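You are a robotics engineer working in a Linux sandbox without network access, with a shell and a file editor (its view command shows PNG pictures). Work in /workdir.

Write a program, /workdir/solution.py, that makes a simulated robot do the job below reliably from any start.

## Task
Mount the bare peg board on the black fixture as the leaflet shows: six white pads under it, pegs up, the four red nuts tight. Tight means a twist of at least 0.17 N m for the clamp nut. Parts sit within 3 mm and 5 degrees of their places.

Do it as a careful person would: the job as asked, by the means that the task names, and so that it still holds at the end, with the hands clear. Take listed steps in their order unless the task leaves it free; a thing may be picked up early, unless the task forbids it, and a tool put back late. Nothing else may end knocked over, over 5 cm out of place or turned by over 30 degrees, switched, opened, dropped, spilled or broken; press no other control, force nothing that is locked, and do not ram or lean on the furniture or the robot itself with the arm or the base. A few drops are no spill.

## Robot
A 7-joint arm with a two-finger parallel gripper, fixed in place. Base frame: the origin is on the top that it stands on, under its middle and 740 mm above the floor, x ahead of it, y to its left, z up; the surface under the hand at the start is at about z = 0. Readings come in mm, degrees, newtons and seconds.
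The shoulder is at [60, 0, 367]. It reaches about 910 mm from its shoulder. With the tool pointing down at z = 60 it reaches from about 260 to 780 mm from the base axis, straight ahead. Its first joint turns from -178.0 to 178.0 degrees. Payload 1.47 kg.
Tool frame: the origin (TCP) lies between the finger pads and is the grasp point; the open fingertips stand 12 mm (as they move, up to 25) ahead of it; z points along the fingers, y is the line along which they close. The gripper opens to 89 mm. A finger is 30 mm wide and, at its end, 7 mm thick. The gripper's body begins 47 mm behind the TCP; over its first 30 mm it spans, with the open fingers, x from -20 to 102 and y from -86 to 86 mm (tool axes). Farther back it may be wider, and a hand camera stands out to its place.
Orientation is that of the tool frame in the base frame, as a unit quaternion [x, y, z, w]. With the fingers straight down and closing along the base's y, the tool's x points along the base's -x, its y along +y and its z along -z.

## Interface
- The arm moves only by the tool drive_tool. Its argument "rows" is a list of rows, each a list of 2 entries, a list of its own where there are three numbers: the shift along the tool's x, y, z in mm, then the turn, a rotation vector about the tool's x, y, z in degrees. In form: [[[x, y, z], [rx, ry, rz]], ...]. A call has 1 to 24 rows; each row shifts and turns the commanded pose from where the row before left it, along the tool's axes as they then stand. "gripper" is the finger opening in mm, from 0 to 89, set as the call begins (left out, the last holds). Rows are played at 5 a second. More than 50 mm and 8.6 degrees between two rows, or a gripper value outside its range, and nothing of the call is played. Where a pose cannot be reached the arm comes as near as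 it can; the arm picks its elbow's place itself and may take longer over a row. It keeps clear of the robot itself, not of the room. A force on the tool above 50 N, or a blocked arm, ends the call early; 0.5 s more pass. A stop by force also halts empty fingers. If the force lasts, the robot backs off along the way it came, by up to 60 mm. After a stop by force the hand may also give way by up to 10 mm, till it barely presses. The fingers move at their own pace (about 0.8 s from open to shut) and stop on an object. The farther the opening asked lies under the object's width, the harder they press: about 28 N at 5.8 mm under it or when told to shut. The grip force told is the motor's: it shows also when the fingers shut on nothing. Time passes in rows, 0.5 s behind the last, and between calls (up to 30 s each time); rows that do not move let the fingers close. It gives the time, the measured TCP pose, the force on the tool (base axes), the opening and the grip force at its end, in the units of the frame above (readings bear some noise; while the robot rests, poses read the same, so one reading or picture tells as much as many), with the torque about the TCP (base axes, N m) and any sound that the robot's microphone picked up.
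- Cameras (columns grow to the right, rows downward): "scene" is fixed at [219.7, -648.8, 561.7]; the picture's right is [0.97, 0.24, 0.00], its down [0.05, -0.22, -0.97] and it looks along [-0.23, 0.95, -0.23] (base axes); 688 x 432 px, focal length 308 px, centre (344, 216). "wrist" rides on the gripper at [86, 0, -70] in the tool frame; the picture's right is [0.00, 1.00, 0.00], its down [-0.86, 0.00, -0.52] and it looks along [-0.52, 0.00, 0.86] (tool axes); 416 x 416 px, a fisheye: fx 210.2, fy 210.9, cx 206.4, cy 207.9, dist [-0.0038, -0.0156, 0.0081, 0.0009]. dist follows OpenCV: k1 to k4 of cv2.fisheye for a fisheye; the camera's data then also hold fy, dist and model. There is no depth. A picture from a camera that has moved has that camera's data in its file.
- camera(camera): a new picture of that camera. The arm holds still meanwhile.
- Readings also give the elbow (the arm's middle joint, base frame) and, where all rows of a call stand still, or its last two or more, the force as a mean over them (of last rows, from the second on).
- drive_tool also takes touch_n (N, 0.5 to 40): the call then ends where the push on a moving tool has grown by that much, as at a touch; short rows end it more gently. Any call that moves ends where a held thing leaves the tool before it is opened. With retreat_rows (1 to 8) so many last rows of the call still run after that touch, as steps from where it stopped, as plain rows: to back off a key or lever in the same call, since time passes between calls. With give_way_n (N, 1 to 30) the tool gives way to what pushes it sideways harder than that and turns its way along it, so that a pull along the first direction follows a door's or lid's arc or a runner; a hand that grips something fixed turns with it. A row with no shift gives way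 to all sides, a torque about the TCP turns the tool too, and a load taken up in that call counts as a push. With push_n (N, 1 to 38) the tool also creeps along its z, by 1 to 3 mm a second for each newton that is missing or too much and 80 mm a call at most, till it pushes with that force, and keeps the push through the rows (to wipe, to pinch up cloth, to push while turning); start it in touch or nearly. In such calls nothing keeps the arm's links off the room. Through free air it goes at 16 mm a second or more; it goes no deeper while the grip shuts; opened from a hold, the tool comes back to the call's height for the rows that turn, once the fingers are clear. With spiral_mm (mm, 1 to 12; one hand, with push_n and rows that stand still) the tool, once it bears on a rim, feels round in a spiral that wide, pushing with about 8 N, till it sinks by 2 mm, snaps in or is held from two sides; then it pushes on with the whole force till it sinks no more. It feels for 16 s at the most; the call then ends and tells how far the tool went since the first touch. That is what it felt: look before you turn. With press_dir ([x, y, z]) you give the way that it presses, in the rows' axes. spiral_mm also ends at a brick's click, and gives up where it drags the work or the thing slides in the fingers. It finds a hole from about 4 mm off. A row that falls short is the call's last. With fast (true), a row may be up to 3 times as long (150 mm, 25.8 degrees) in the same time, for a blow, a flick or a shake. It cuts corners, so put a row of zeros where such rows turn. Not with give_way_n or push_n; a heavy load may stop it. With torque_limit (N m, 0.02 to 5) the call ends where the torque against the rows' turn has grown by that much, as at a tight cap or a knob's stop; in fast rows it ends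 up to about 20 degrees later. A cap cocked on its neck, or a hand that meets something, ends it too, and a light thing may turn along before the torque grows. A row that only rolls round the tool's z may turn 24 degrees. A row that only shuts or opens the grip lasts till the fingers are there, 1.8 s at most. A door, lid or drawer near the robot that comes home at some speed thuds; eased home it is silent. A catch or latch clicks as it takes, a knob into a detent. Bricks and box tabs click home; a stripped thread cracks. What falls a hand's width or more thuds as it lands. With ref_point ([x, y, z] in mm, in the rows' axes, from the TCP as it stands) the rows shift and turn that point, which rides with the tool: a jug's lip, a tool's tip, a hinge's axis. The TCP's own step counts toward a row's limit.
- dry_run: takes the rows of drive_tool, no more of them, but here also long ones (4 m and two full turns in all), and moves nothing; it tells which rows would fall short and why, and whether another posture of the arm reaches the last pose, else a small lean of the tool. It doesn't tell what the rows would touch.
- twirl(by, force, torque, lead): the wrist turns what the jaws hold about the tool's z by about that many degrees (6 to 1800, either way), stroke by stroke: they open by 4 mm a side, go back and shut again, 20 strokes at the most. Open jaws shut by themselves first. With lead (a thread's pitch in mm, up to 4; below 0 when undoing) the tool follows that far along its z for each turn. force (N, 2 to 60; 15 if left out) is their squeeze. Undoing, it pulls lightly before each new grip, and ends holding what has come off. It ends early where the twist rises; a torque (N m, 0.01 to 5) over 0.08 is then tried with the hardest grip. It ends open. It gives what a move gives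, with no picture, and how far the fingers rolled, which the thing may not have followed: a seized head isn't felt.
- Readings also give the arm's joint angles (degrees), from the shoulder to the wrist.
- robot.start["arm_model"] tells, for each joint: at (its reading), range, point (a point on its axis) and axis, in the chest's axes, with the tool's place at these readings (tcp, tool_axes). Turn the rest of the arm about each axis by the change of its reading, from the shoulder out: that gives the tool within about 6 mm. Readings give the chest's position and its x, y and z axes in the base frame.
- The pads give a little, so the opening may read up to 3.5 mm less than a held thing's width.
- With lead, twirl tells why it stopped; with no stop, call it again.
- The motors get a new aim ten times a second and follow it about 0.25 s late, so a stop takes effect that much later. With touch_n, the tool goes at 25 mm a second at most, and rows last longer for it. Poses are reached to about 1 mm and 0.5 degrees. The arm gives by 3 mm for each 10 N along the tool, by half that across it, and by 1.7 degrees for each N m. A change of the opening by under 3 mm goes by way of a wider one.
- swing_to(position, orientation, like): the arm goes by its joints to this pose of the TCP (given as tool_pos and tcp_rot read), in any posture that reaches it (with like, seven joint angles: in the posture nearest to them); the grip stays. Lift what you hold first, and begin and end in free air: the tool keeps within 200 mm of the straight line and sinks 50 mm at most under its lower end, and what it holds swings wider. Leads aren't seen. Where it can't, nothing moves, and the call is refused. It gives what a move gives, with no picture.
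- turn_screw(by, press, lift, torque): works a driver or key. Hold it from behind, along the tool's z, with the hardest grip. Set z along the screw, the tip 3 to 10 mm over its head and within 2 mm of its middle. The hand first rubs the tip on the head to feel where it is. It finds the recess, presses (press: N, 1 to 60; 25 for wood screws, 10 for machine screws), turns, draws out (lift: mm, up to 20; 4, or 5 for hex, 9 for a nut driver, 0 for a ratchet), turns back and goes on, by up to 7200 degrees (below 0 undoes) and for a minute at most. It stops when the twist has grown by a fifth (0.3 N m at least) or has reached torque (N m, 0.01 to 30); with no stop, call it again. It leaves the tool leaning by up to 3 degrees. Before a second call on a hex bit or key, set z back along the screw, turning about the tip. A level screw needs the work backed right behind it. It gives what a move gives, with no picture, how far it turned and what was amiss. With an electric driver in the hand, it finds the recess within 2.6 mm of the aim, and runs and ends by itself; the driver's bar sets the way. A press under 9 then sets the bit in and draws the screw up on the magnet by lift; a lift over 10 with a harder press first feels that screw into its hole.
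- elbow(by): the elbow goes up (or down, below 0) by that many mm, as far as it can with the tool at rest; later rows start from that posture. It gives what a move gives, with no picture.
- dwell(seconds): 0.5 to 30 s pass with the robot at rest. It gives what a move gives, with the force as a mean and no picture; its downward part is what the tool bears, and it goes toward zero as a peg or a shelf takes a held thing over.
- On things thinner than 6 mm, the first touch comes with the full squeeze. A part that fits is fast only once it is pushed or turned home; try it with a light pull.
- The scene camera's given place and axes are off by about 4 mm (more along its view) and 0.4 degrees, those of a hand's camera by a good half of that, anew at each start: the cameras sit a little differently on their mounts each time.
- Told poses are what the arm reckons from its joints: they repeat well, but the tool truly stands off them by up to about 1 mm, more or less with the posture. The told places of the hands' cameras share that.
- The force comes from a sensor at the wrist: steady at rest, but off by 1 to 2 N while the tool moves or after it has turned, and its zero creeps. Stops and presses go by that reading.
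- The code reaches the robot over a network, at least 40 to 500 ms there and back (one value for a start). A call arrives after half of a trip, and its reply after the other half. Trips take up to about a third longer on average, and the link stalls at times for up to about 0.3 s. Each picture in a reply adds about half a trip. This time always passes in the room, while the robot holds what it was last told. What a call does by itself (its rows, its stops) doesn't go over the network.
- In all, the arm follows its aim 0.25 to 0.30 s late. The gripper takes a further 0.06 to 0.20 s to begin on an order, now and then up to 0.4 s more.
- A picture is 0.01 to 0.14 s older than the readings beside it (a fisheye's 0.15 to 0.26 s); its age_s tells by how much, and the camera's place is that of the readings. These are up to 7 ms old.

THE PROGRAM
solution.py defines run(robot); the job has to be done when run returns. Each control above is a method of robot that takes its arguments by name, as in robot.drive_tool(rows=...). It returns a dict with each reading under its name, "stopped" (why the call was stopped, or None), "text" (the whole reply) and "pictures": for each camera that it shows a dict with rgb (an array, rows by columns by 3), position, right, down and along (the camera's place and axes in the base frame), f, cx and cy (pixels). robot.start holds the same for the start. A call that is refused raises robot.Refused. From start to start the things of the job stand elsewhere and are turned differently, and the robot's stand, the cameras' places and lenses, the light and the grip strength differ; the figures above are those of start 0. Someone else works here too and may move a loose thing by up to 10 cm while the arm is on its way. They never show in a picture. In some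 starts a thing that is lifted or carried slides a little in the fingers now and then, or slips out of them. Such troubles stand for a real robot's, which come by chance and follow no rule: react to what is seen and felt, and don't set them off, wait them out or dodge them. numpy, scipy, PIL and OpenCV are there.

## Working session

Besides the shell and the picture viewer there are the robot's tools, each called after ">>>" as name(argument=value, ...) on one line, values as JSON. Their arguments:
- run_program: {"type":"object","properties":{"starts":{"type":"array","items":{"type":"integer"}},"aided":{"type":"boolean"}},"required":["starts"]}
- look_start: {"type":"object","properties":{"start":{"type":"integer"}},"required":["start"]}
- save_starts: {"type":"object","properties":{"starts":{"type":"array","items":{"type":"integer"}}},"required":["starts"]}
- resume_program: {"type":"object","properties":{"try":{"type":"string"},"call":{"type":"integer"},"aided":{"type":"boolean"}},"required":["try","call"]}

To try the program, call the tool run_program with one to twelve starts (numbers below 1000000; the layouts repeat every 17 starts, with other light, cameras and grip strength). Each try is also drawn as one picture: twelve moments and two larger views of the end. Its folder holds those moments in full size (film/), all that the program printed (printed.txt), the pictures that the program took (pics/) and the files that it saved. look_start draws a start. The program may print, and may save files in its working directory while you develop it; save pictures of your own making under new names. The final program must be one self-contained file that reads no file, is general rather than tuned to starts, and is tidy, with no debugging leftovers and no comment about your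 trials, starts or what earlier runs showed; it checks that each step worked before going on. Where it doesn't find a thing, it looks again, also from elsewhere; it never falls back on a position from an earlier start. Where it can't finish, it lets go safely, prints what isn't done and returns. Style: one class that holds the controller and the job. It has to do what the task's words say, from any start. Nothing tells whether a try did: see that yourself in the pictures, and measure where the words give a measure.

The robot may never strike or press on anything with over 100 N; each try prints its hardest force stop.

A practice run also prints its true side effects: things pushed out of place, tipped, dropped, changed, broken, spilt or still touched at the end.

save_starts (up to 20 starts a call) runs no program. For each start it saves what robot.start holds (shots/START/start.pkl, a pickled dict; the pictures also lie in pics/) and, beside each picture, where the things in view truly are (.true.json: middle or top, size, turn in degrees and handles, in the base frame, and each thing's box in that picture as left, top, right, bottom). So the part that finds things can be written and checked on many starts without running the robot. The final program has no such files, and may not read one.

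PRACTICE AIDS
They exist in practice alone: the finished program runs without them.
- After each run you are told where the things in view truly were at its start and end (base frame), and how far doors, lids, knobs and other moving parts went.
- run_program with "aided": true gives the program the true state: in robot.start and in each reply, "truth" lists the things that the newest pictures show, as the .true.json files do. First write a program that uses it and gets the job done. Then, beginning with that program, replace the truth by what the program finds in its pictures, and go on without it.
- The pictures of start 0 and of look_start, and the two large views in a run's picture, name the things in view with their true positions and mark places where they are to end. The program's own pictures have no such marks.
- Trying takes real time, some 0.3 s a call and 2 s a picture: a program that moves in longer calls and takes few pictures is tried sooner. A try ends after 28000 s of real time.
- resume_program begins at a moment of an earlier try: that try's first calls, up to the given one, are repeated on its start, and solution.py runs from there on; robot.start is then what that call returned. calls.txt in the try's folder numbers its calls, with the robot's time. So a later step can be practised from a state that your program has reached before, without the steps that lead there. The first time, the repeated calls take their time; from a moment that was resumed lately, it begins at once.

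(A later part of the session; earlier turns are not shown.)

View /workdir/dev/m_scene0.png

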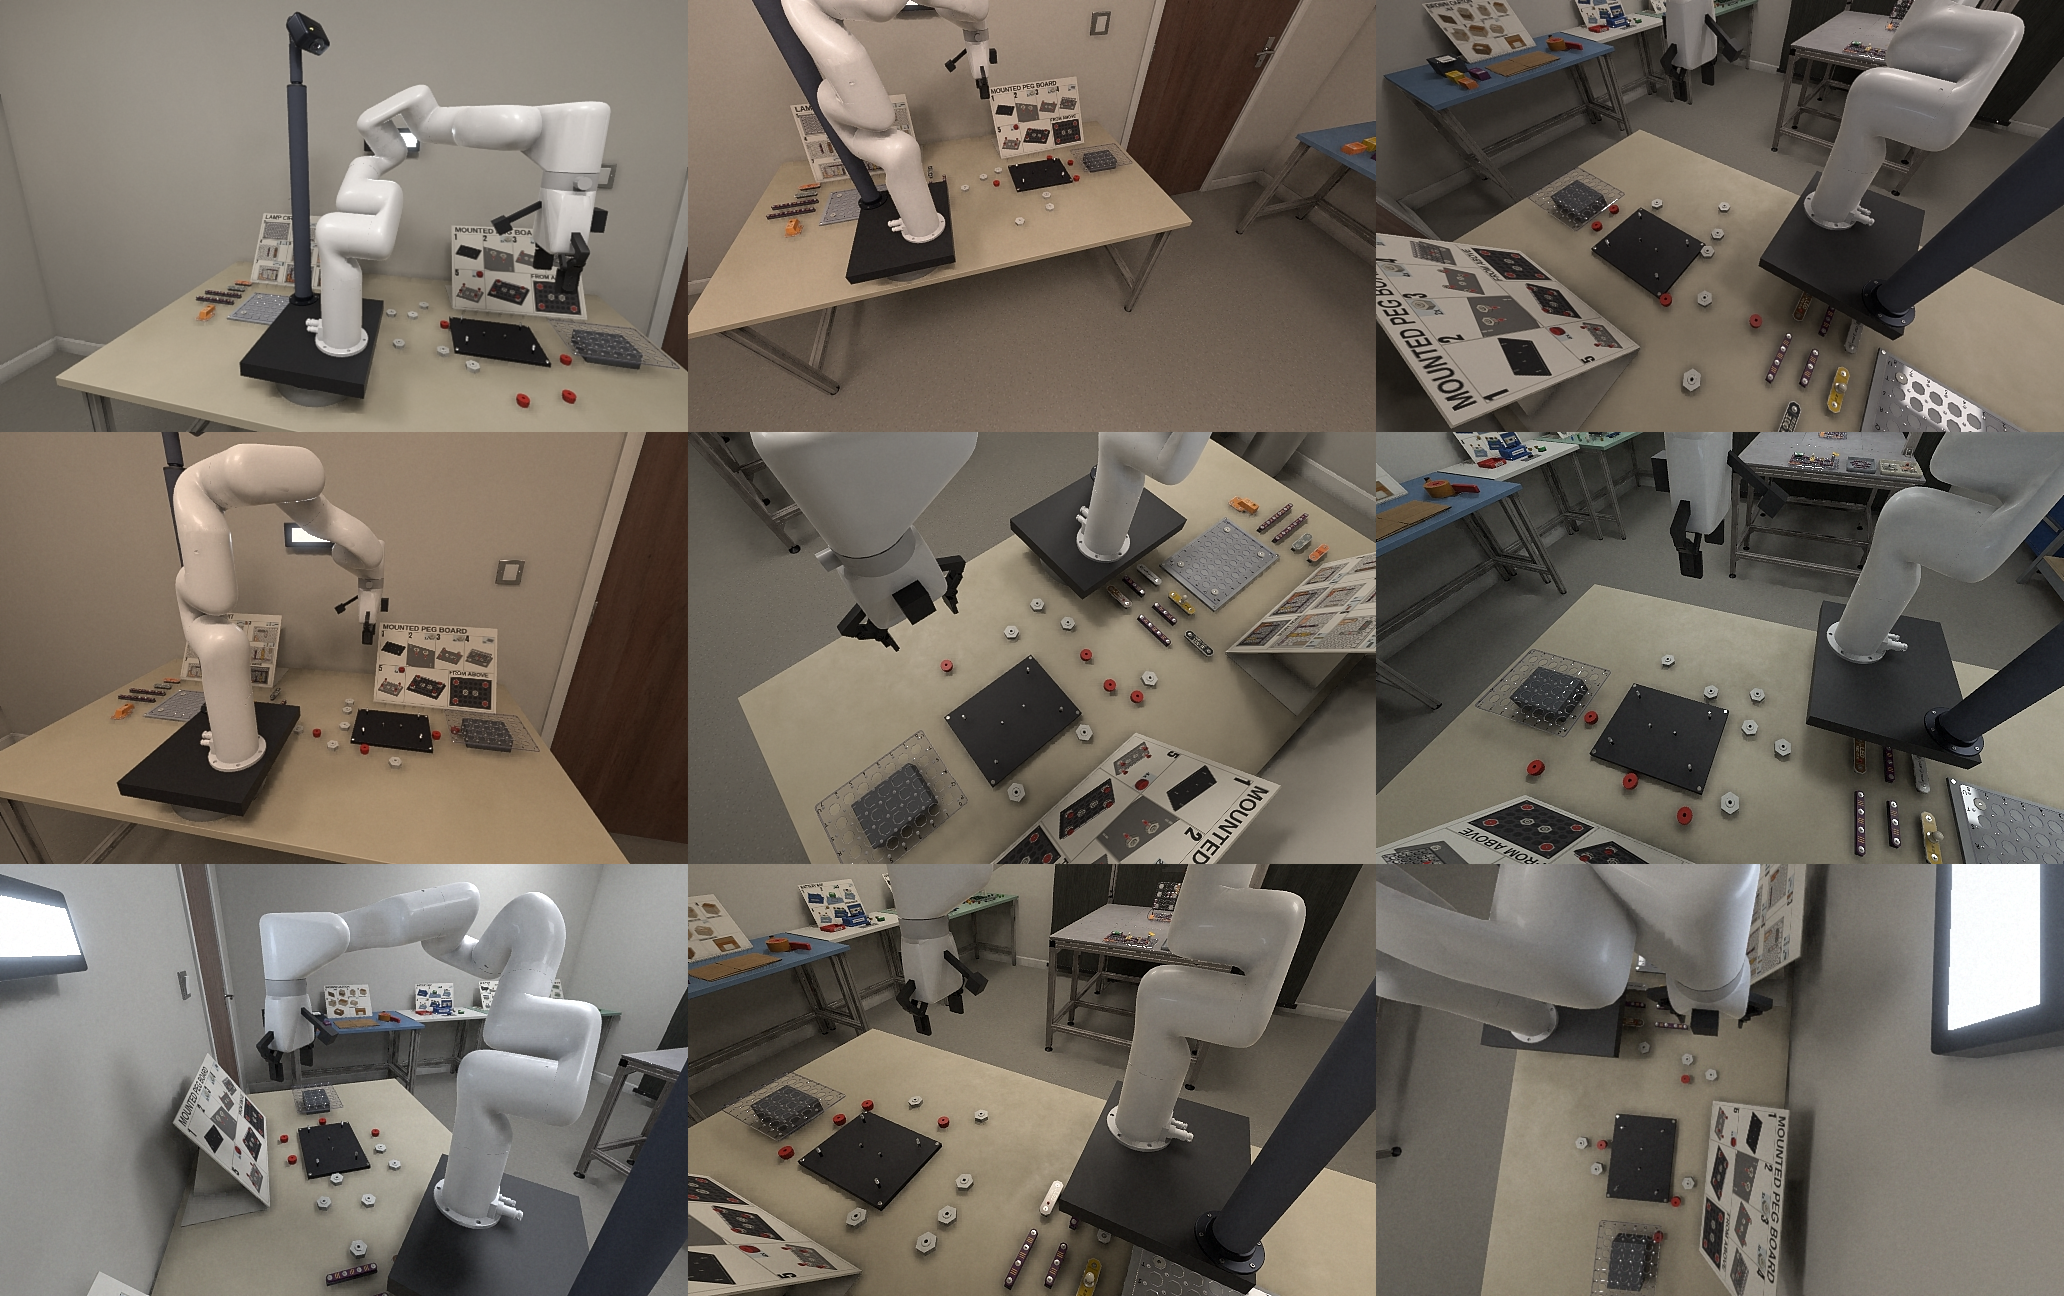

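View /workdir/dev/m_wrist0.png

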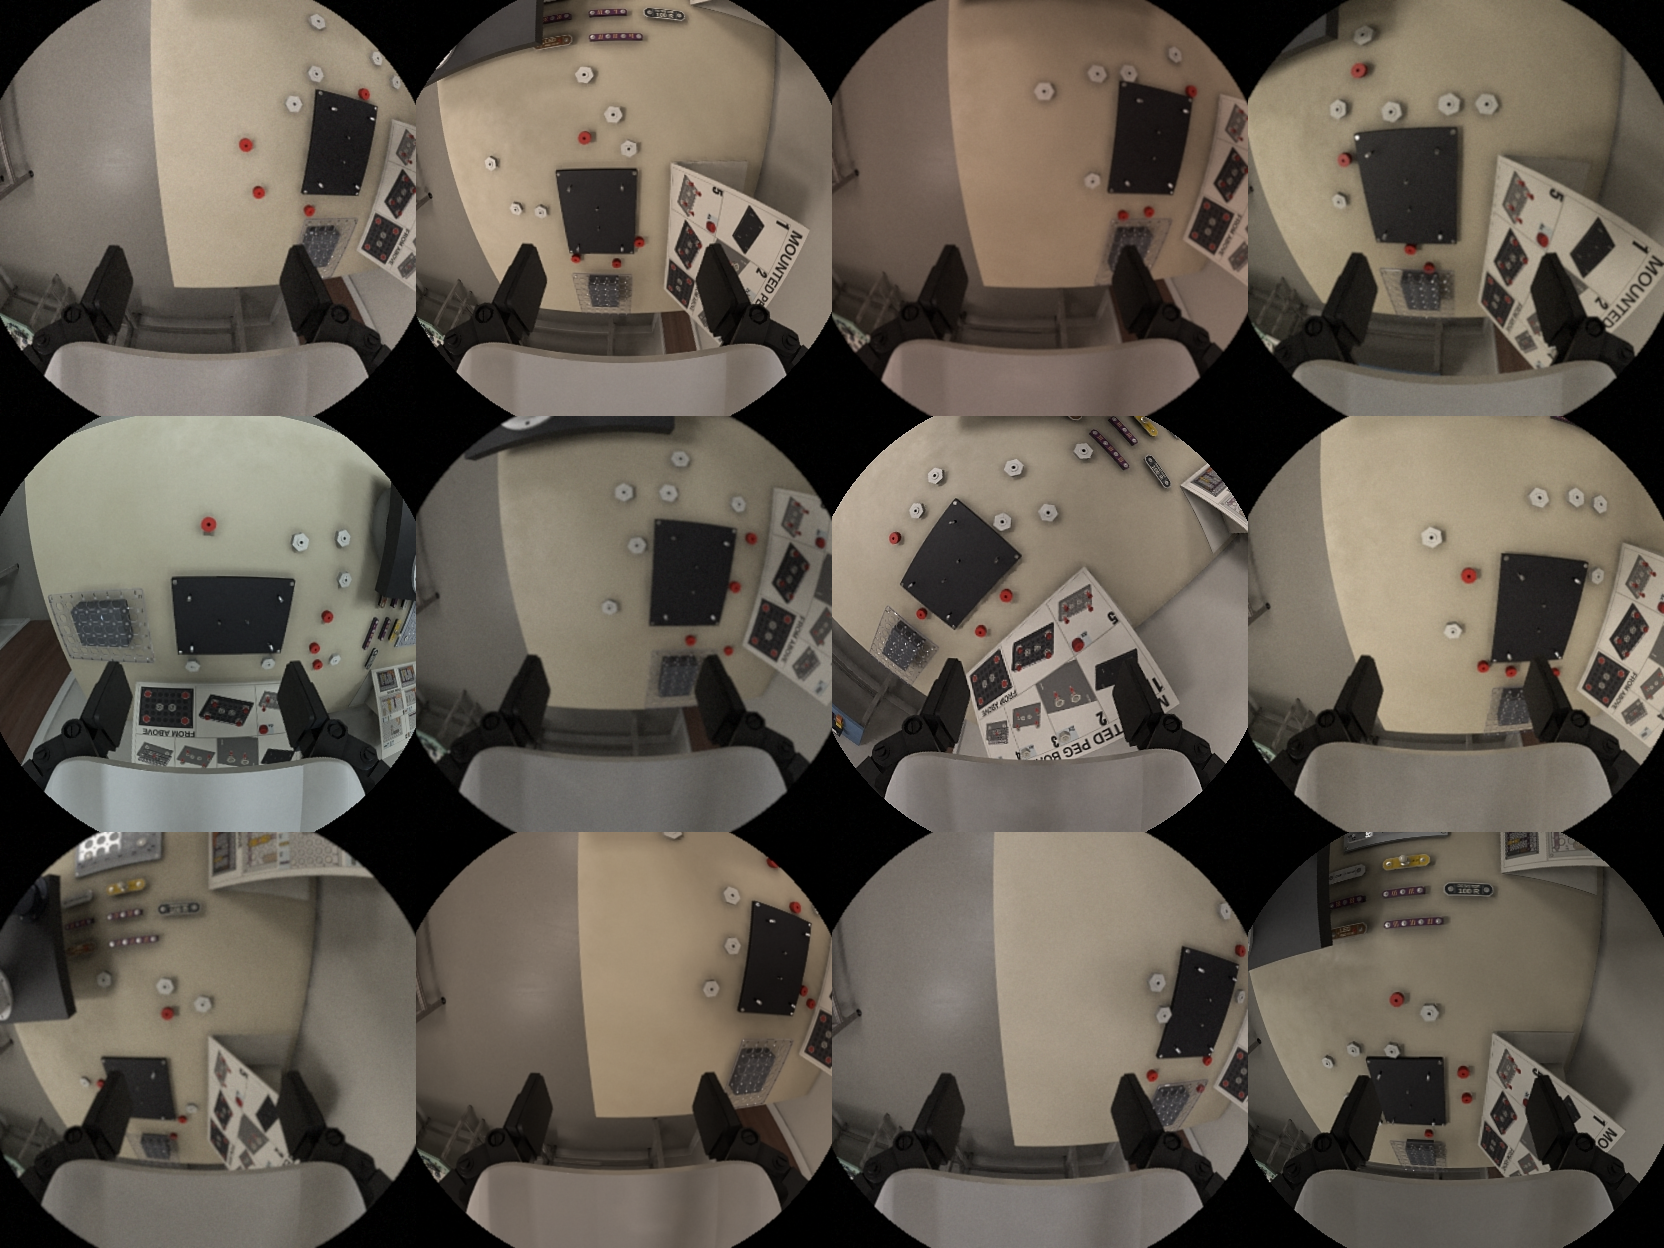

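View /workdir/dev/m_scene1.png

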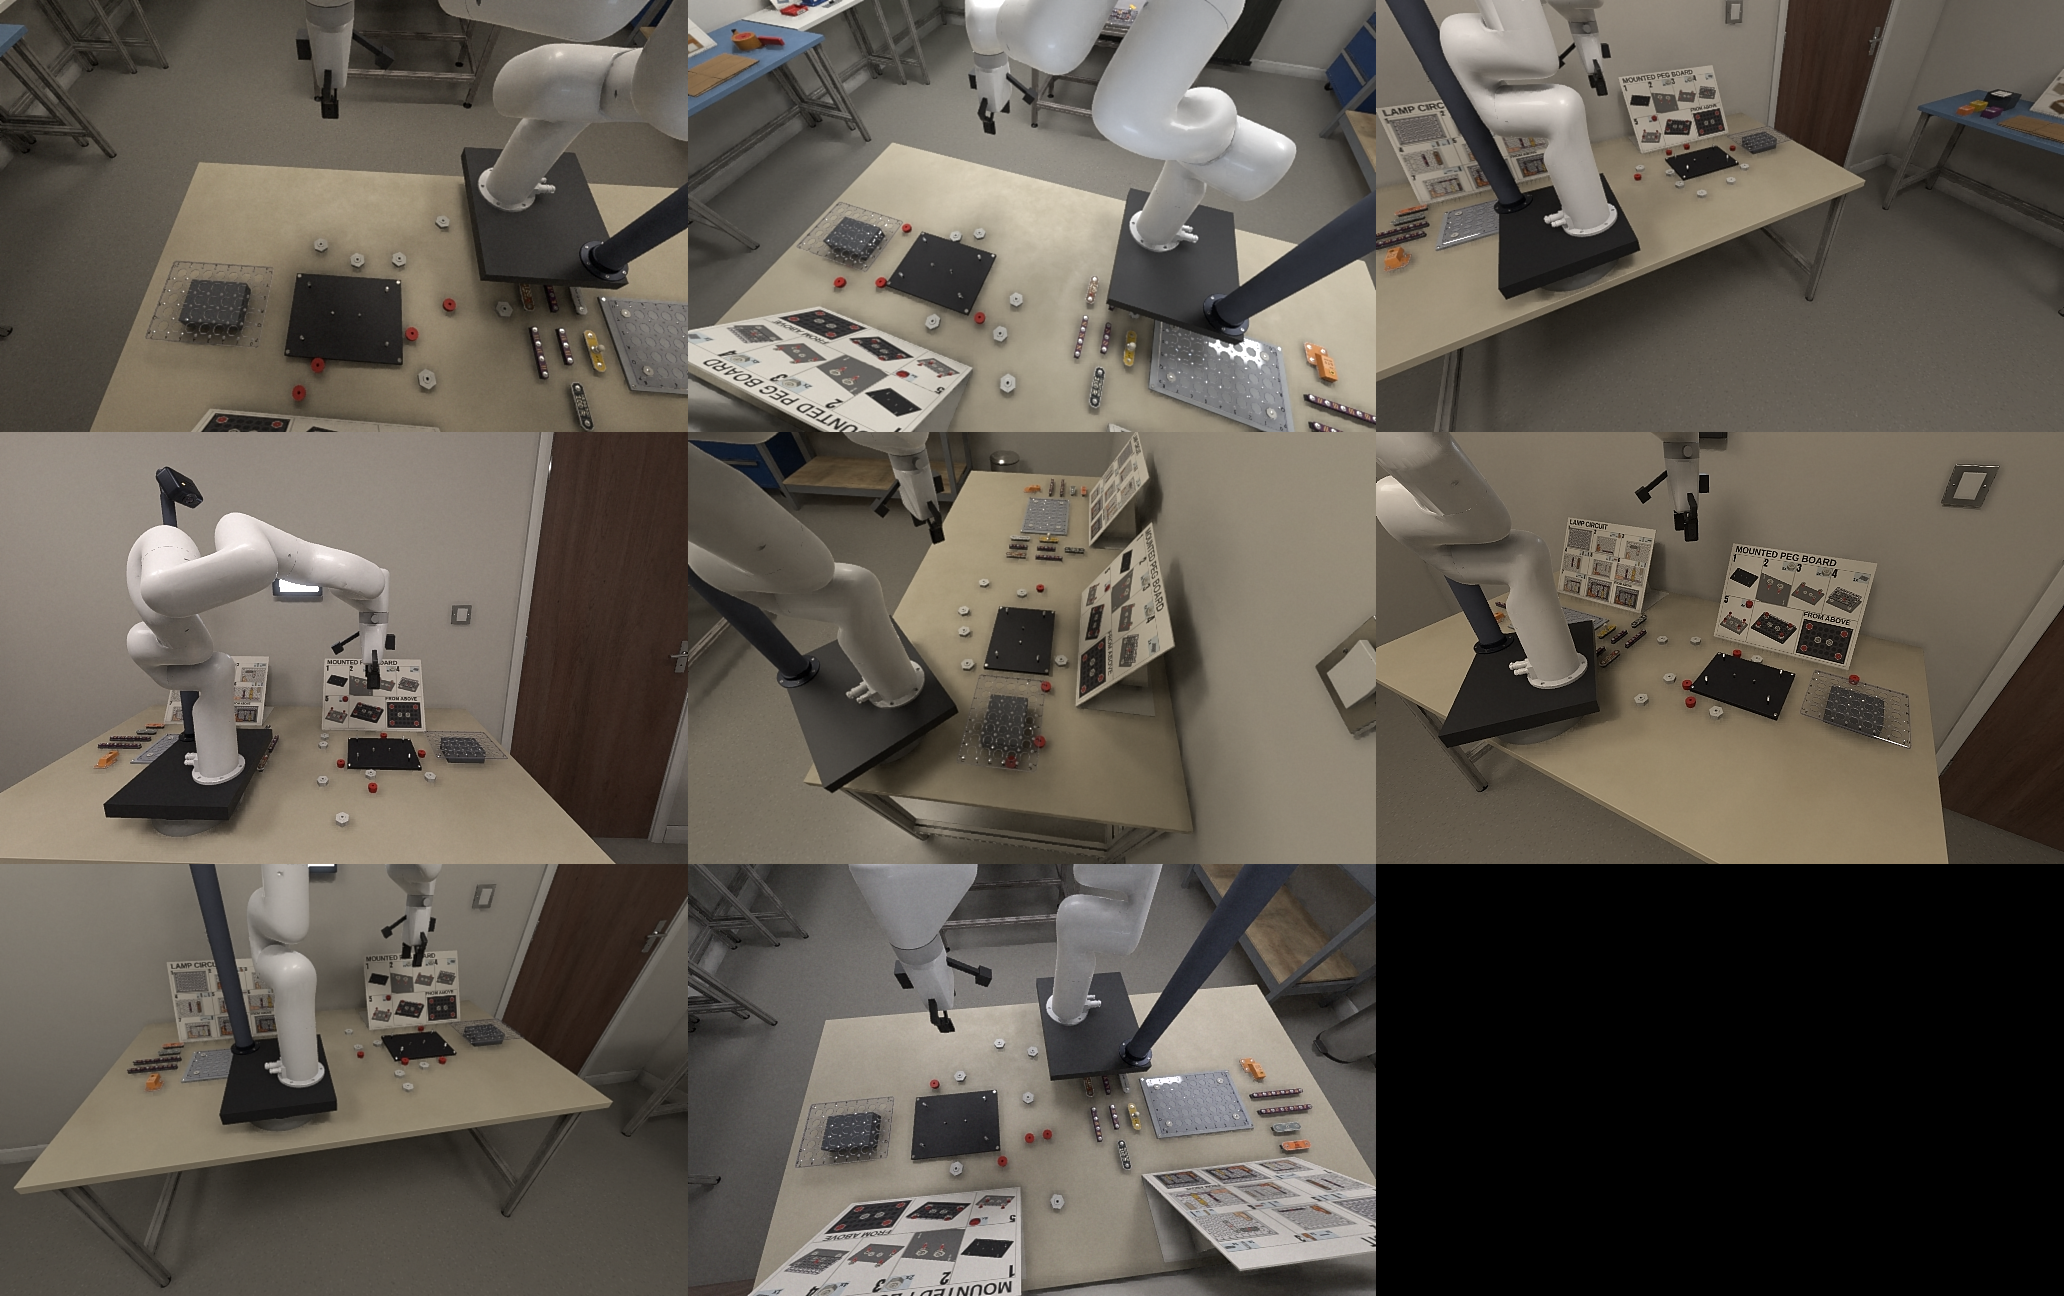

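View /workdir/dev/m_wrist1.png

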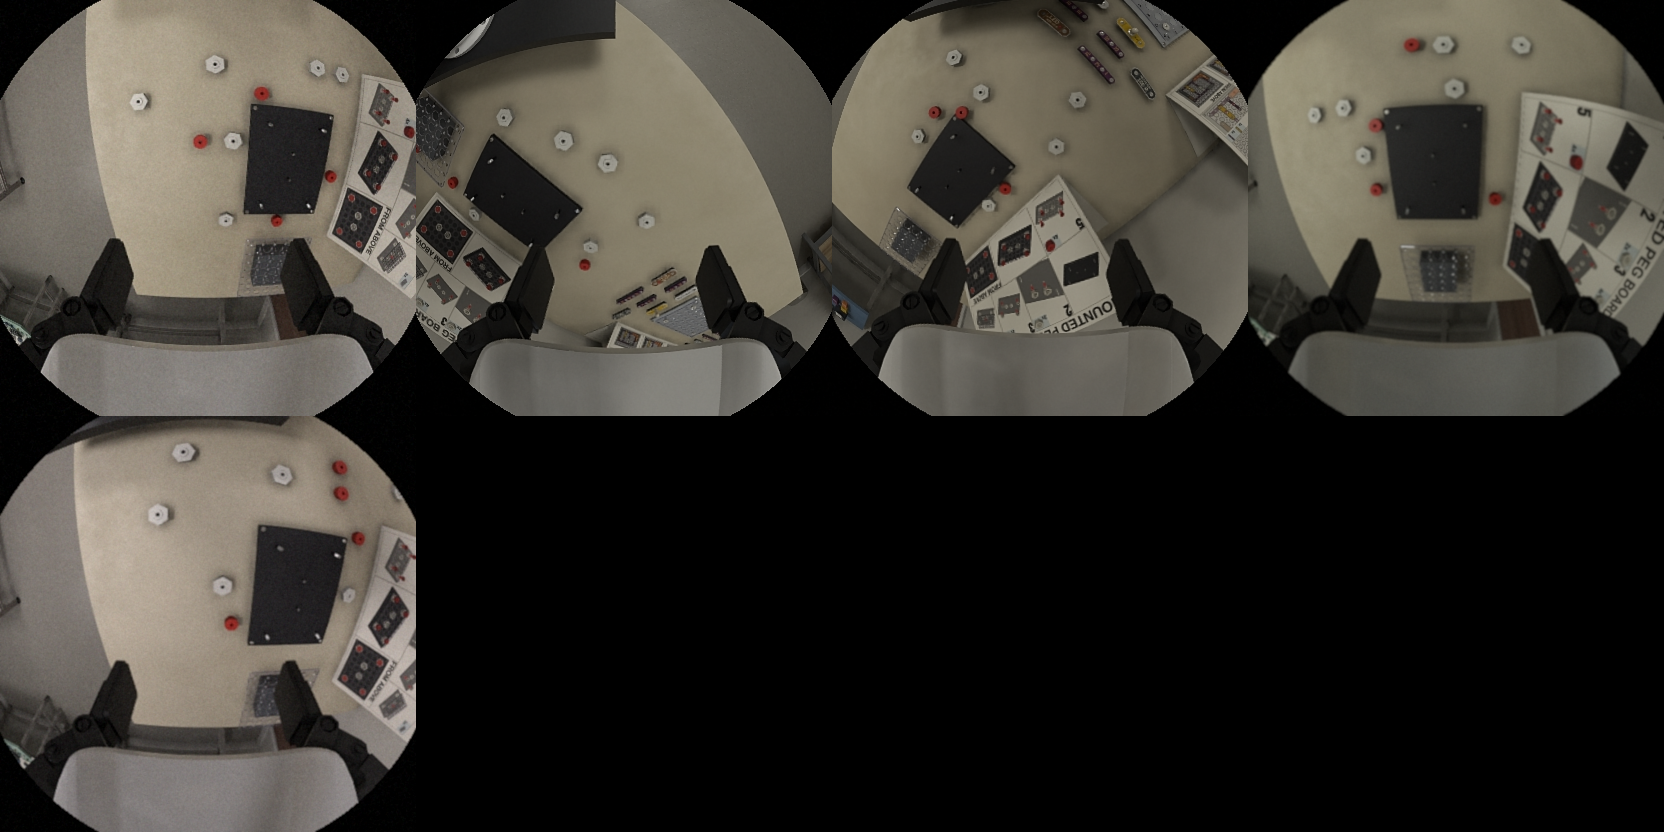

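```bash
cd /workdir; cat > dev/base.py <<'E'
import numpy as np, cv2, pickle, time
from scipy.spatial.transform import Rotation as Rot
DOWN=np.diag([-1.,1.,-1.])
def rz(a): return Rot.from_euler('z',a,degrees=True).as_matrix()
def down(yaw,tilt=0): return rz(yaw)@Rot.from_euler('y',-tilt,degrees=True).as_matrix()@DOWN
class B:
    def __init__(s,robot):
        s.r=robot; s.n=0; s.log=[]; s.take(robot.start)
    def take(s,o):
        s.o=o; s.p=np.array(o['tool_pos'],float); s.R=Rot.from_quat(o['tcp_rot']).as_matrix(); return o
    def rows(s,p,R,step=45,turn=8):
        p=np.array(p,float); rv=Rot.from_matrix(s.R.T@R).as_rotvec(degrees=True)
        n=max(1,int(np.ceil(max(np.linalg.norm(p-s.p)/step,np.linalg.norm(rv)/turn))))
        out=[];Rc=s.R
        for i in range(n):
            out.append([(Rc.T@(p-s.p)/n).tolist(),(rv/n).tolist()]); Rc=Rc@Rot.from_rotvec(rv/n,degrees=True).as_matrix()
        return out
    def go(s,p,R=None,step=45,**k):
        R=s.R if R is None else R
        while True:
            rows=s.rows(p,R,step)
            o=s.take(s.r.drive_tool(rows=rows[:24],**k))
            if len(rows)<=24 or o['stopped']: break
        print('go',np.round(p,1),'->',s.p,o['stopped'],o['joint angles'],o['ft_force'],o['width'],list(o['pictures']))
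        return o
    def snap(s,name,cam='wrist'):
        o=s.r.camera(camera=cam); pic=o['pictures'][cam]
        pickle.dump({k:v for k,v in o.items()},open(f'{name}.pkl','wb'))
        cv2.imwrite(f'{name}.png',pic['rgb'][...,::-1]); return o
E
cat dev/base.py > solution.py; cat >> solution.py <<'E'
def run(robot):
    b=B(robot)
    print(robot.start['truth'])
    o=b.go([456,250,300],down(0)); print(o['text']); print(o.keys())
    b.go([560,250,300],down(90))
    for i,(x,y,z) in enumerate([(572,340,200),(460,400,230),(570,400,230),(680,400,230),(460,350,130),(570,350,130),(680,350,130)]):
        b.go([x,y,z],down(90,25)); o=b.snap(f'leaf{i}')
    print(o['text'])
    b.go([560,250,200],down(0))
    b.go([560,240,120],down(0)); b.snap('fix0')
    b.go([500,240,60],down(0)); b.snap('fix1')
    b.go([600,240,60],down(0)); b.snap('fix2')
    b.go([600,240,150],down(0));
    b.go([720,220,150],down(0,10)); b.snap('brd0')
    b.go([720,220,90],down(0,10)); b.snap('brd1')
    b.go([600,240,150],down(0));
    b.go([380,70,100],down(0));b.snap('pad0')
    b.go([380,70,40],down(0));b.snap('pad1')
    b.go([422,135,60],down(0));b.snap('nut0')
    b.go([422,135,35],down(0));b.snap('nut1')
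    b.go([422,135,200],down(0))
E
```

```text
(no output)
```

>>> run_program(starts=[15], aided=true)

```text
start 15: the program ran to its end; ended at 33 s after 38 calls; force stops 0; side effects: none; picture: runs/003_start15/film.png
truly, at the start (base frame, mm): spacer pad middle [479.0, 101.0, 7.0], turned -96.0 degrees; spacer pad middle [364.0, 279.0, 7.0], turned 97.0 degrees; spacer pad middle [381.0, -2.0, 7.0], turned -136.0 degrees; spacer pad middle [283.0, 260.0, 7.0], turned 61.0 degrees; spacer pad middle [380.0, 70.0, 7.0], turned -12.0 degrees; spacer pad middle [275.0, 393.0, 7.0], turned -101.0 degrees; bare peg board middle [785.0, 240.0, 47.0], turned 0.0 degrees; clamp nut middle [422.0, 135.0, 8.0], turned 90.0 degrees; clamp nut middle [280.0, 207.0, 8.0], turned -100.0 degrees; clamp nut middle [577.0, 361.0, 8.0], turned 126.0 degrees; clamp nut middle [554.0, 117.0, 8.0], turned -71.0 degrees; fixture leaflet middle [572.0, 499.0, 133.0], turned 1.0 degrees
truly, at the end (base frame, mm): spacer pad middle [479.0, 101.0, 7.0], turned -96.0 degrees; spacer pad middle [364.0, 279.0, 7.0], turned 97.0 degrees; spacer pad middle [381.0, -2.0, 7.0], turned -136.0 degrees; spacer pad middle [283.0, 260.0, 7.0], turned 61.0 degrees; spacer pad middle [380.0, 70.0, 7.0], turned -12.0 degrees; spacer pad middle [275.0, 393.0, 7.0], turned -101.0 degrees; bare peg board middle [785.0, 240.0, 47.0], turned 0.0 degrees; clamp nut middle [422.0, 135.0, 8.0], turned 90.0 degrees; clamp nut middle [280.0, 207.0, 8.0], turned -100.0 degrees; clamp nut middle [577.0, 361.0, 8.0], turned 126.0 degrees; clamp nut middle [554.0, 117.0, 8.0], turned -71.0 degrees; fixture leaflet middle [572.0, 499.0, 133.0], turned 1.0 degrees
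go [560 250 300] -> [533.9 250.4 299.9] None [-25.4, 91.9, 118.3, 97.5, -88.0, 118.3, -175.4] [0.7, 0.3, -0.2] 88.8 []
go [572 340 200] -> [533.5 250.3 299. ] None [-25.1, 92.7, 118.9, 97.7, -88.8, 119.0, -175.4] [0.5, 0.3, -0.2] 88.8 []
go [460 400 230] -> [533.8 251.1 297.9] None [-25.4, 93.1, 118.9, 98.1, -88.8, 118.5, -175.4] [0.6, 0.6, -0.3] 88.8 []
go [570 400 230] -> [533.7 251.  296.9] None [-25.4, 93.1, 118.8, 98.2, -88.9, 118.4, -175.4] [0.7, 0.6, -0.2] 88.8 []
go [680 400 230] -> [533.7 251.1 297. ] None [-25.4, 93.1, 118.8, 98.2, -88.9, 118.4, -175.4] [0.6, 0.3, -0.3] 88.8 []
go [460 350 130] -> [531.3 253.6 290.5] None [-26.5, 93.0, 117.4, 99.1, -87.8, 116.4, -175.4] [1.0, 0.3, -0.1] 88.8 []
go [570 350 130] -> [531.8 255.4 285. ] None [-24.0, 98.8, 121.8, 99.8, -93.4, 120.9, -175.4] [1.0, 0.4, -0.3] 88.8 []
go [680 350 130] -> [532.4 256.6 284.5] None [-26.1, 94.8, 117.9, 99.7, -89.6, 116.6, -175.3] [0.8, 0.5, -0.3] 88.8 []
taken
go [560 250 200] -> [559.5 249.5 199.7] None [-28.7, 98.5, 108.3, 99.7, -95.8, 109.2, -111.4] [-0.2, 0.5, -0.3] 88.8 []
go [560 240 120] -> [560.2 240.4 120.8] None [-33.2, 98.1, 96.2, 101.9, -96.6, 97.8, -112.4] [-0.1, 1.0, -0.3] 88.8 []
go [500 240  60] -> [499.  239.7  59.4] None [-39.8, 99.3, 86.3, 114.2, -99.8, 90.4, -105.3] [0.2, 0.3, -0.2] 88.8 []
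go [600 240  60] -> [601.  241.   60.1] None [-28.9, 98.7, 89.3, 90.9, -98.4, 89.5, -117.9] [0.0, 0.3, -0.5] 88.8 []
go [600 240 150] -> [600.1 238.5 150.1] None [-29.3, 92.4, 96.4, 92.6, -92.2, 96.3, -117.0] [0.1, 0.4, -0.2] 88.8 []
go [720 220 150] -> [719.3 221.3 151.1] None [-20.3, 91.3, 94.9, 71.2, -100.5, 88.0, -129.5] [0.1, 0.6, -0.1] 88.8 []
go [720 220  90] -> [720.9 219.3  89.4] None [-20.4, 96.2, 91.5, 70.5, -104.2, 82.9, -129.4] [0.2, 0.3, -0.4] 88.8 []
go [600 240 150] -> [599.4 239.8 149. ] None [-29.3, 92.2, 96.1, 92.9, -92.5, 96.0, -116.8] [0.1, 0.2, 0.0] 88.8 []
go [380  70 100] -> [379.6  71.6 100.4] None [-83.7, 97.3, 86.9, 150.4, -96.1, 94.6, -112.9] [-0.1, 0.0, -0.2] 88.8 []
go [380  70  40] -> [380.3  70.   40.8] None [-83.9, 98.4, 75.5, 148.6, -106.7, 89.8, -114.4] [-0.2, 0.2, 0.2] 88.8 []
go [422 135  60] -> [422.2 134.3  59.2] None [-65.7, 97.1, 81.5, 138.1, -101.1, 89.8, -107.3] [-0.1, -0.1, -0.2] 88.8 []
go [422 135  35] -> [422.5 140.3  46.3] None [-66.6, 98.7, 79.1, 138.1, -104.0, 87.4, -107.7] [-1.6, 4.7, 19.7] 89.9 []
go [422 135 200] -> [423.2 134.5 188.9] None [-62.3, 91.3, 102.2, 136.3, -81.8, 100.9, -105.1] [0.1, 0.1, -0.4] 88.8 []
```

```bash
cd /workdir; ls runs/003_start15 runs/003_start15/*/ | head -120; head -c 5000 runs/003_start15/printed.txt | tail -c 2500; cat runs/003_start15/calls.txt | head -20
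```

```text
runs/003_start15:
brd0.pkl
brd0.png
brd1.pkl
brd1.png
calls.txt
film
film.png
fix0.pkl
fix0.png
fix1.pkl
fix1.png
fix2.pkl
fix2.png
leaf0.pkl
leaf0.png
leaf1.pkl
leaf1.png
leaf2.pkl
leaf2.png
leaf3.pkl
leaf3.png
leaf4.pkl
leaf4.png
leaf5.pkl
leaf5.png
leaf6.pkl
leaf6.png
nut0.pkl
nut0.png
nut1.pkl
nut1.png
pad0.pkl
pad0.png
pad1.pkl
pad1.png
pics
printed.txt
solution.py

runs/003_start15/film/:
00_0s.png
01_6s.png
02_6s.png
03_12s.png
04_17s.png
05_17s.png
06_22s.png
07_22s.png
08_28s.png
09_33s.png
10_33s.png
11_33s.png

runs/003_start15/pics/:
000_scene.json
000_scene.png
000_wrist.json
000_wrist.png
005_wrist.json
005_wrist.png
007_wrist.json
007_wrist.png
009_wrist.json
009_wrist.png
011_wrist.json
011_wrist.png
013_wrist.json
013_wrist.png
016_wrist.json
016_wrist.png
018_wrist.json
018_wrist.png
021_wrist.json
021_wrist.png
024_wrist.json
024_wrist.png
026_wrist.json
026_wrist.png
030_wrist.json
030_wrist.png
032_wrist.json
032_wrist.png
036_wrist.json
036_wrist.png
038_wrist.json
038_wrist.png
040_wrist.json
040_wrist.png
042_wrist.json
042_wrist.png
go [560 250 300] -> [533.9 250.4 299.9] None [-25.4, 91.9, 118.3, 97.5, -88.0, 118.3, -175.4] [0.7, 0.3, -0.2] 88.8 []
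go [572 340 200] -> [533.5 250.3 299. ] None [-25.1, 92.7, 118.9, 97.7, -88.8, 119.0, -175.4] [0.5, 0.3, -0.2] 88.8 []
go [460 400 230] -> [533.8 251.1 297.9] None [-25.4, 93.1, 118.9, 98.1, -88.8, 118.5, -175.4] [0.6, 0.6, -0.3] 88.8 []
go [570 400 230] -> [533.7 251.  296.9] None [-25.4, 93.1, 118.8, 98.2, -88.9, 118.4, -175.4] [0.7, 0.6, -0.2] 88.8 []
go [680 400 230] -> [533.7 251.1 297. ] None [-25.4, 93.1, 118.8, 98.2, -88.9, 118.4, -175.4] [0.6, 0.3, -0.3] 88.8 []
go [460 350 130] -> [531.3 253.6 290.5] None [-26.5, 93.0, 117.4, 99.1, -87.8, 116.4, -175.4] [1.0, 0.3, -0.1] 88.8 []
go [570 350 130] -> [531.8 255.4 285. ] None [-24.0, 98.8, 121.8, 99.8, -93.4, 120.9, -175.4] [1.0, 0.4, -0.3] 88.8 []
go [680 350 130] -> [532.4 256.6 284.5] None [-26.1, 94.8, 117.9, 99.7, -89.6, 116.6, -175.3] [0.8, 0.5, -0.3] 88.8 []
taken
go [560 250 200] -> [559.5 249.5 199.7] None [-28.7, 98.5, 108.3, 99.7, -95.8, 109.2, -111.4] [-0.2, 0.5, -0.3] 88.8 []
go [560 240 120] -> [560.2 240.4 120.8] None [-33.2, 98.1, 96.2, 101.9, -96.6, 97.8, -112.4] [-0.1, 1.0, -0.3] 88.8 []
go [500 240  60] -> [499.  239.7  59.4] None [-39.8, 99.3, 86.3, 114.2, -99.8, 90.4, -105.3] [0.2, 0.3, -0.2] 88.8 []
go [600 240  60] -> [601.  241.   60.1] None [-28.9, 98.7, 89.3, 90.9, -98.4, 89.5, -117.9] [0.0, 0.3, -0.5] 88.8 []
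go [600 240 150] -> [600.1 238.5 150.1] None [-29.3, 92.4, 96.4, 92.6, -92.2, 96.3, -117.0] [0.1, 0.4, -0.2] 88.8 []
go [720 220 150] -> [719.3 221.3 151.1] None [-20.3, 91.3, 94.9, 71.2, -100.5, 88.0, -129.5] [0.1, 0.6, -0.1] 88.8 []
go [720 220  90] -> [720.9 219.3  89.4] None [-20.4, 96.2, 91.5, 70.5, -104.2, 82.9, -129.4] [0.2, 0.3, -0.4] 88.8 []
go [600 240 150] -> [599.4 239.8 149. ] None [-29.3, 92.2, 96.1, 92.9, -92.5, 96.0, -116.8] [0.1, 0.2, 0.0] 88.8 []
go [380  70 100] -> [379.6  71.6 100.4] None [-83.7, 97.3, 86.9, 150.4, -96.1, 94.6, -112.9] [-0.1, 0.0, -0.2] 88.8 []
go [380  70  40] -> [380.3  70.   40.8] None [-83.9, 98.4, 75.5, 148.6, -106.7, 89.8, -114.4] [-0.2, 0.2, 0.2] 88.8 []
go [422 135  60] -> [422.2 134.3  59.2] None [-65.7, 97.1, 81.5, 138.1, -101.1, 89.8, -107.3] [-0.1, -0.1, -0.2] 88.8 []
go [422 135  35] -> [422.5 140.3  46.3] None [-66.6, 98.7, 79.1, 138.1, -104.0, 87.4, -107.7] [-1.6, 4.7, 19.7] 89.9 []
go [422 135 200] -> [423.2 134.5 188.9] None [-62.3, 91.3, 102.2, 136.3, -81.8, 100.9, -105.1] [0.1, 0.1, -0.4] 88.8 []
1 0.8 s drive_tool
2 4.7 s drive_tool
3 6.3 s drive_tool
4 6.4 s camera
5 7.4 s drive_tool
6 7.5 s camera
7 8.4 s drive_tool
8 8.6 s camera
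9 9.5 s drive_tool
10 9.7 s camera
11 10.6 s drive_tool
12 10.7 s camera
13 11.6 s drive_tool
14 11.8 s camera
15 12.7 s drive_tool
16 12.8 s camera
17 15.4 s drive_tool
18 16.4 s drive_tool
19 16.6 s camera
20 17.9 s drive_tool
```

View /workdir/runs/003_start15/film.png

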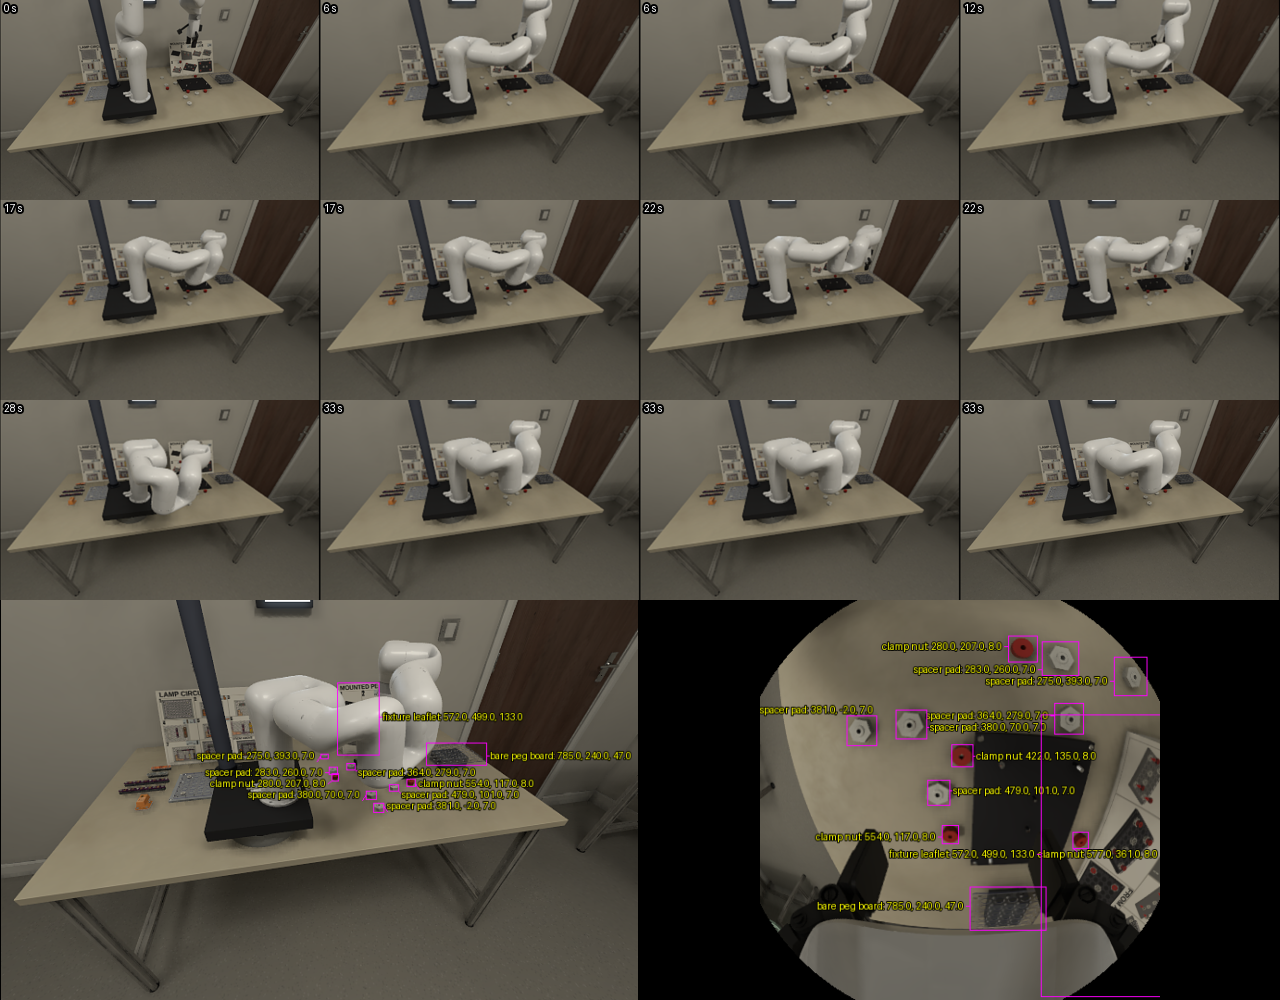

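```bash
cd /workdir; cat > dev/mont.py <<'E'
import sys,cv2,numpy as np
out=sys.argv[1]; n=int(sys.argv[2]); sc=float(sys.argv[3])
ims=[cv2.resize(cv2.imread(f),None,fx=sc,fy=sc,interpolation=cv2.INTER_CUBIC) for f in sys.argv[4:]]
for im,f in zip(ims,sys.argv[4:]): cv2.putText(im,f.split('/')[-1],(3,14),0,0.5,(0,255,255),1)
h=max(i.shape[0] for i in ims);w=max(i.shape[1] for i in ims)
ims=[np.pad(i,((0,h-i.shape[0]),(0,w-i.shape[1]),(0,0))) for i in ims]
while len(ims)%n: ims.append(ims[0]*0)
cv2.imwrite(out,np.vstack([np.hstack(ims[i:i+n]) for i in range(0,len(ims),n)]))
E
cd runs/003_start15; python3 ../../dev/mont.py ../../dev/a.png 2 2 fix0.png fix1.png brd0.png brd1.png;  python3 ../../dev/mont.py ../../dev/b.png 2 2 pad1.png nut0.png fix2.png leaf6.png; head -c 300 printed.txt; sed -n 2,20p printed.txt | cut -c1-400 | head -8
```

```text
[{'name': 'spacer pad', 'centre': [479.0, 101.0, 7.0], 'size': [31.0, 36.0, 14.0], 'yaw': -96.0, 'tilt': 0, 'foot_top_z': [0.0, 14.0]}, {'name': 'spacer pad', 'centre': [364.0, 279.0, 7.0], 'size': [31.0, 36.0, 14.0], 'yaw': 97.0, 'tilt': 0, 'foot_top_z': [0.0, 14.0]}, {'name': 'spacer pad', 'centrego [456 250 300] -> [455.5 250.5 299.9] None [23.0, 1.4, 9.4, 119.9, -0.2, 58.7, -147.5] [0.1, 0.5, -0.3] 88.8 []
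time: 0.8
tool_pos: [455.5, 250.5, 299.9]
tcp_rot: [0.0, 1.0, 0.0, 0.0]
ft_force: [0.1, 0.5, -0.3]
moment: [-0.06, 0.02, 0.0]
width: 88.8
grip_force: 0.0
```

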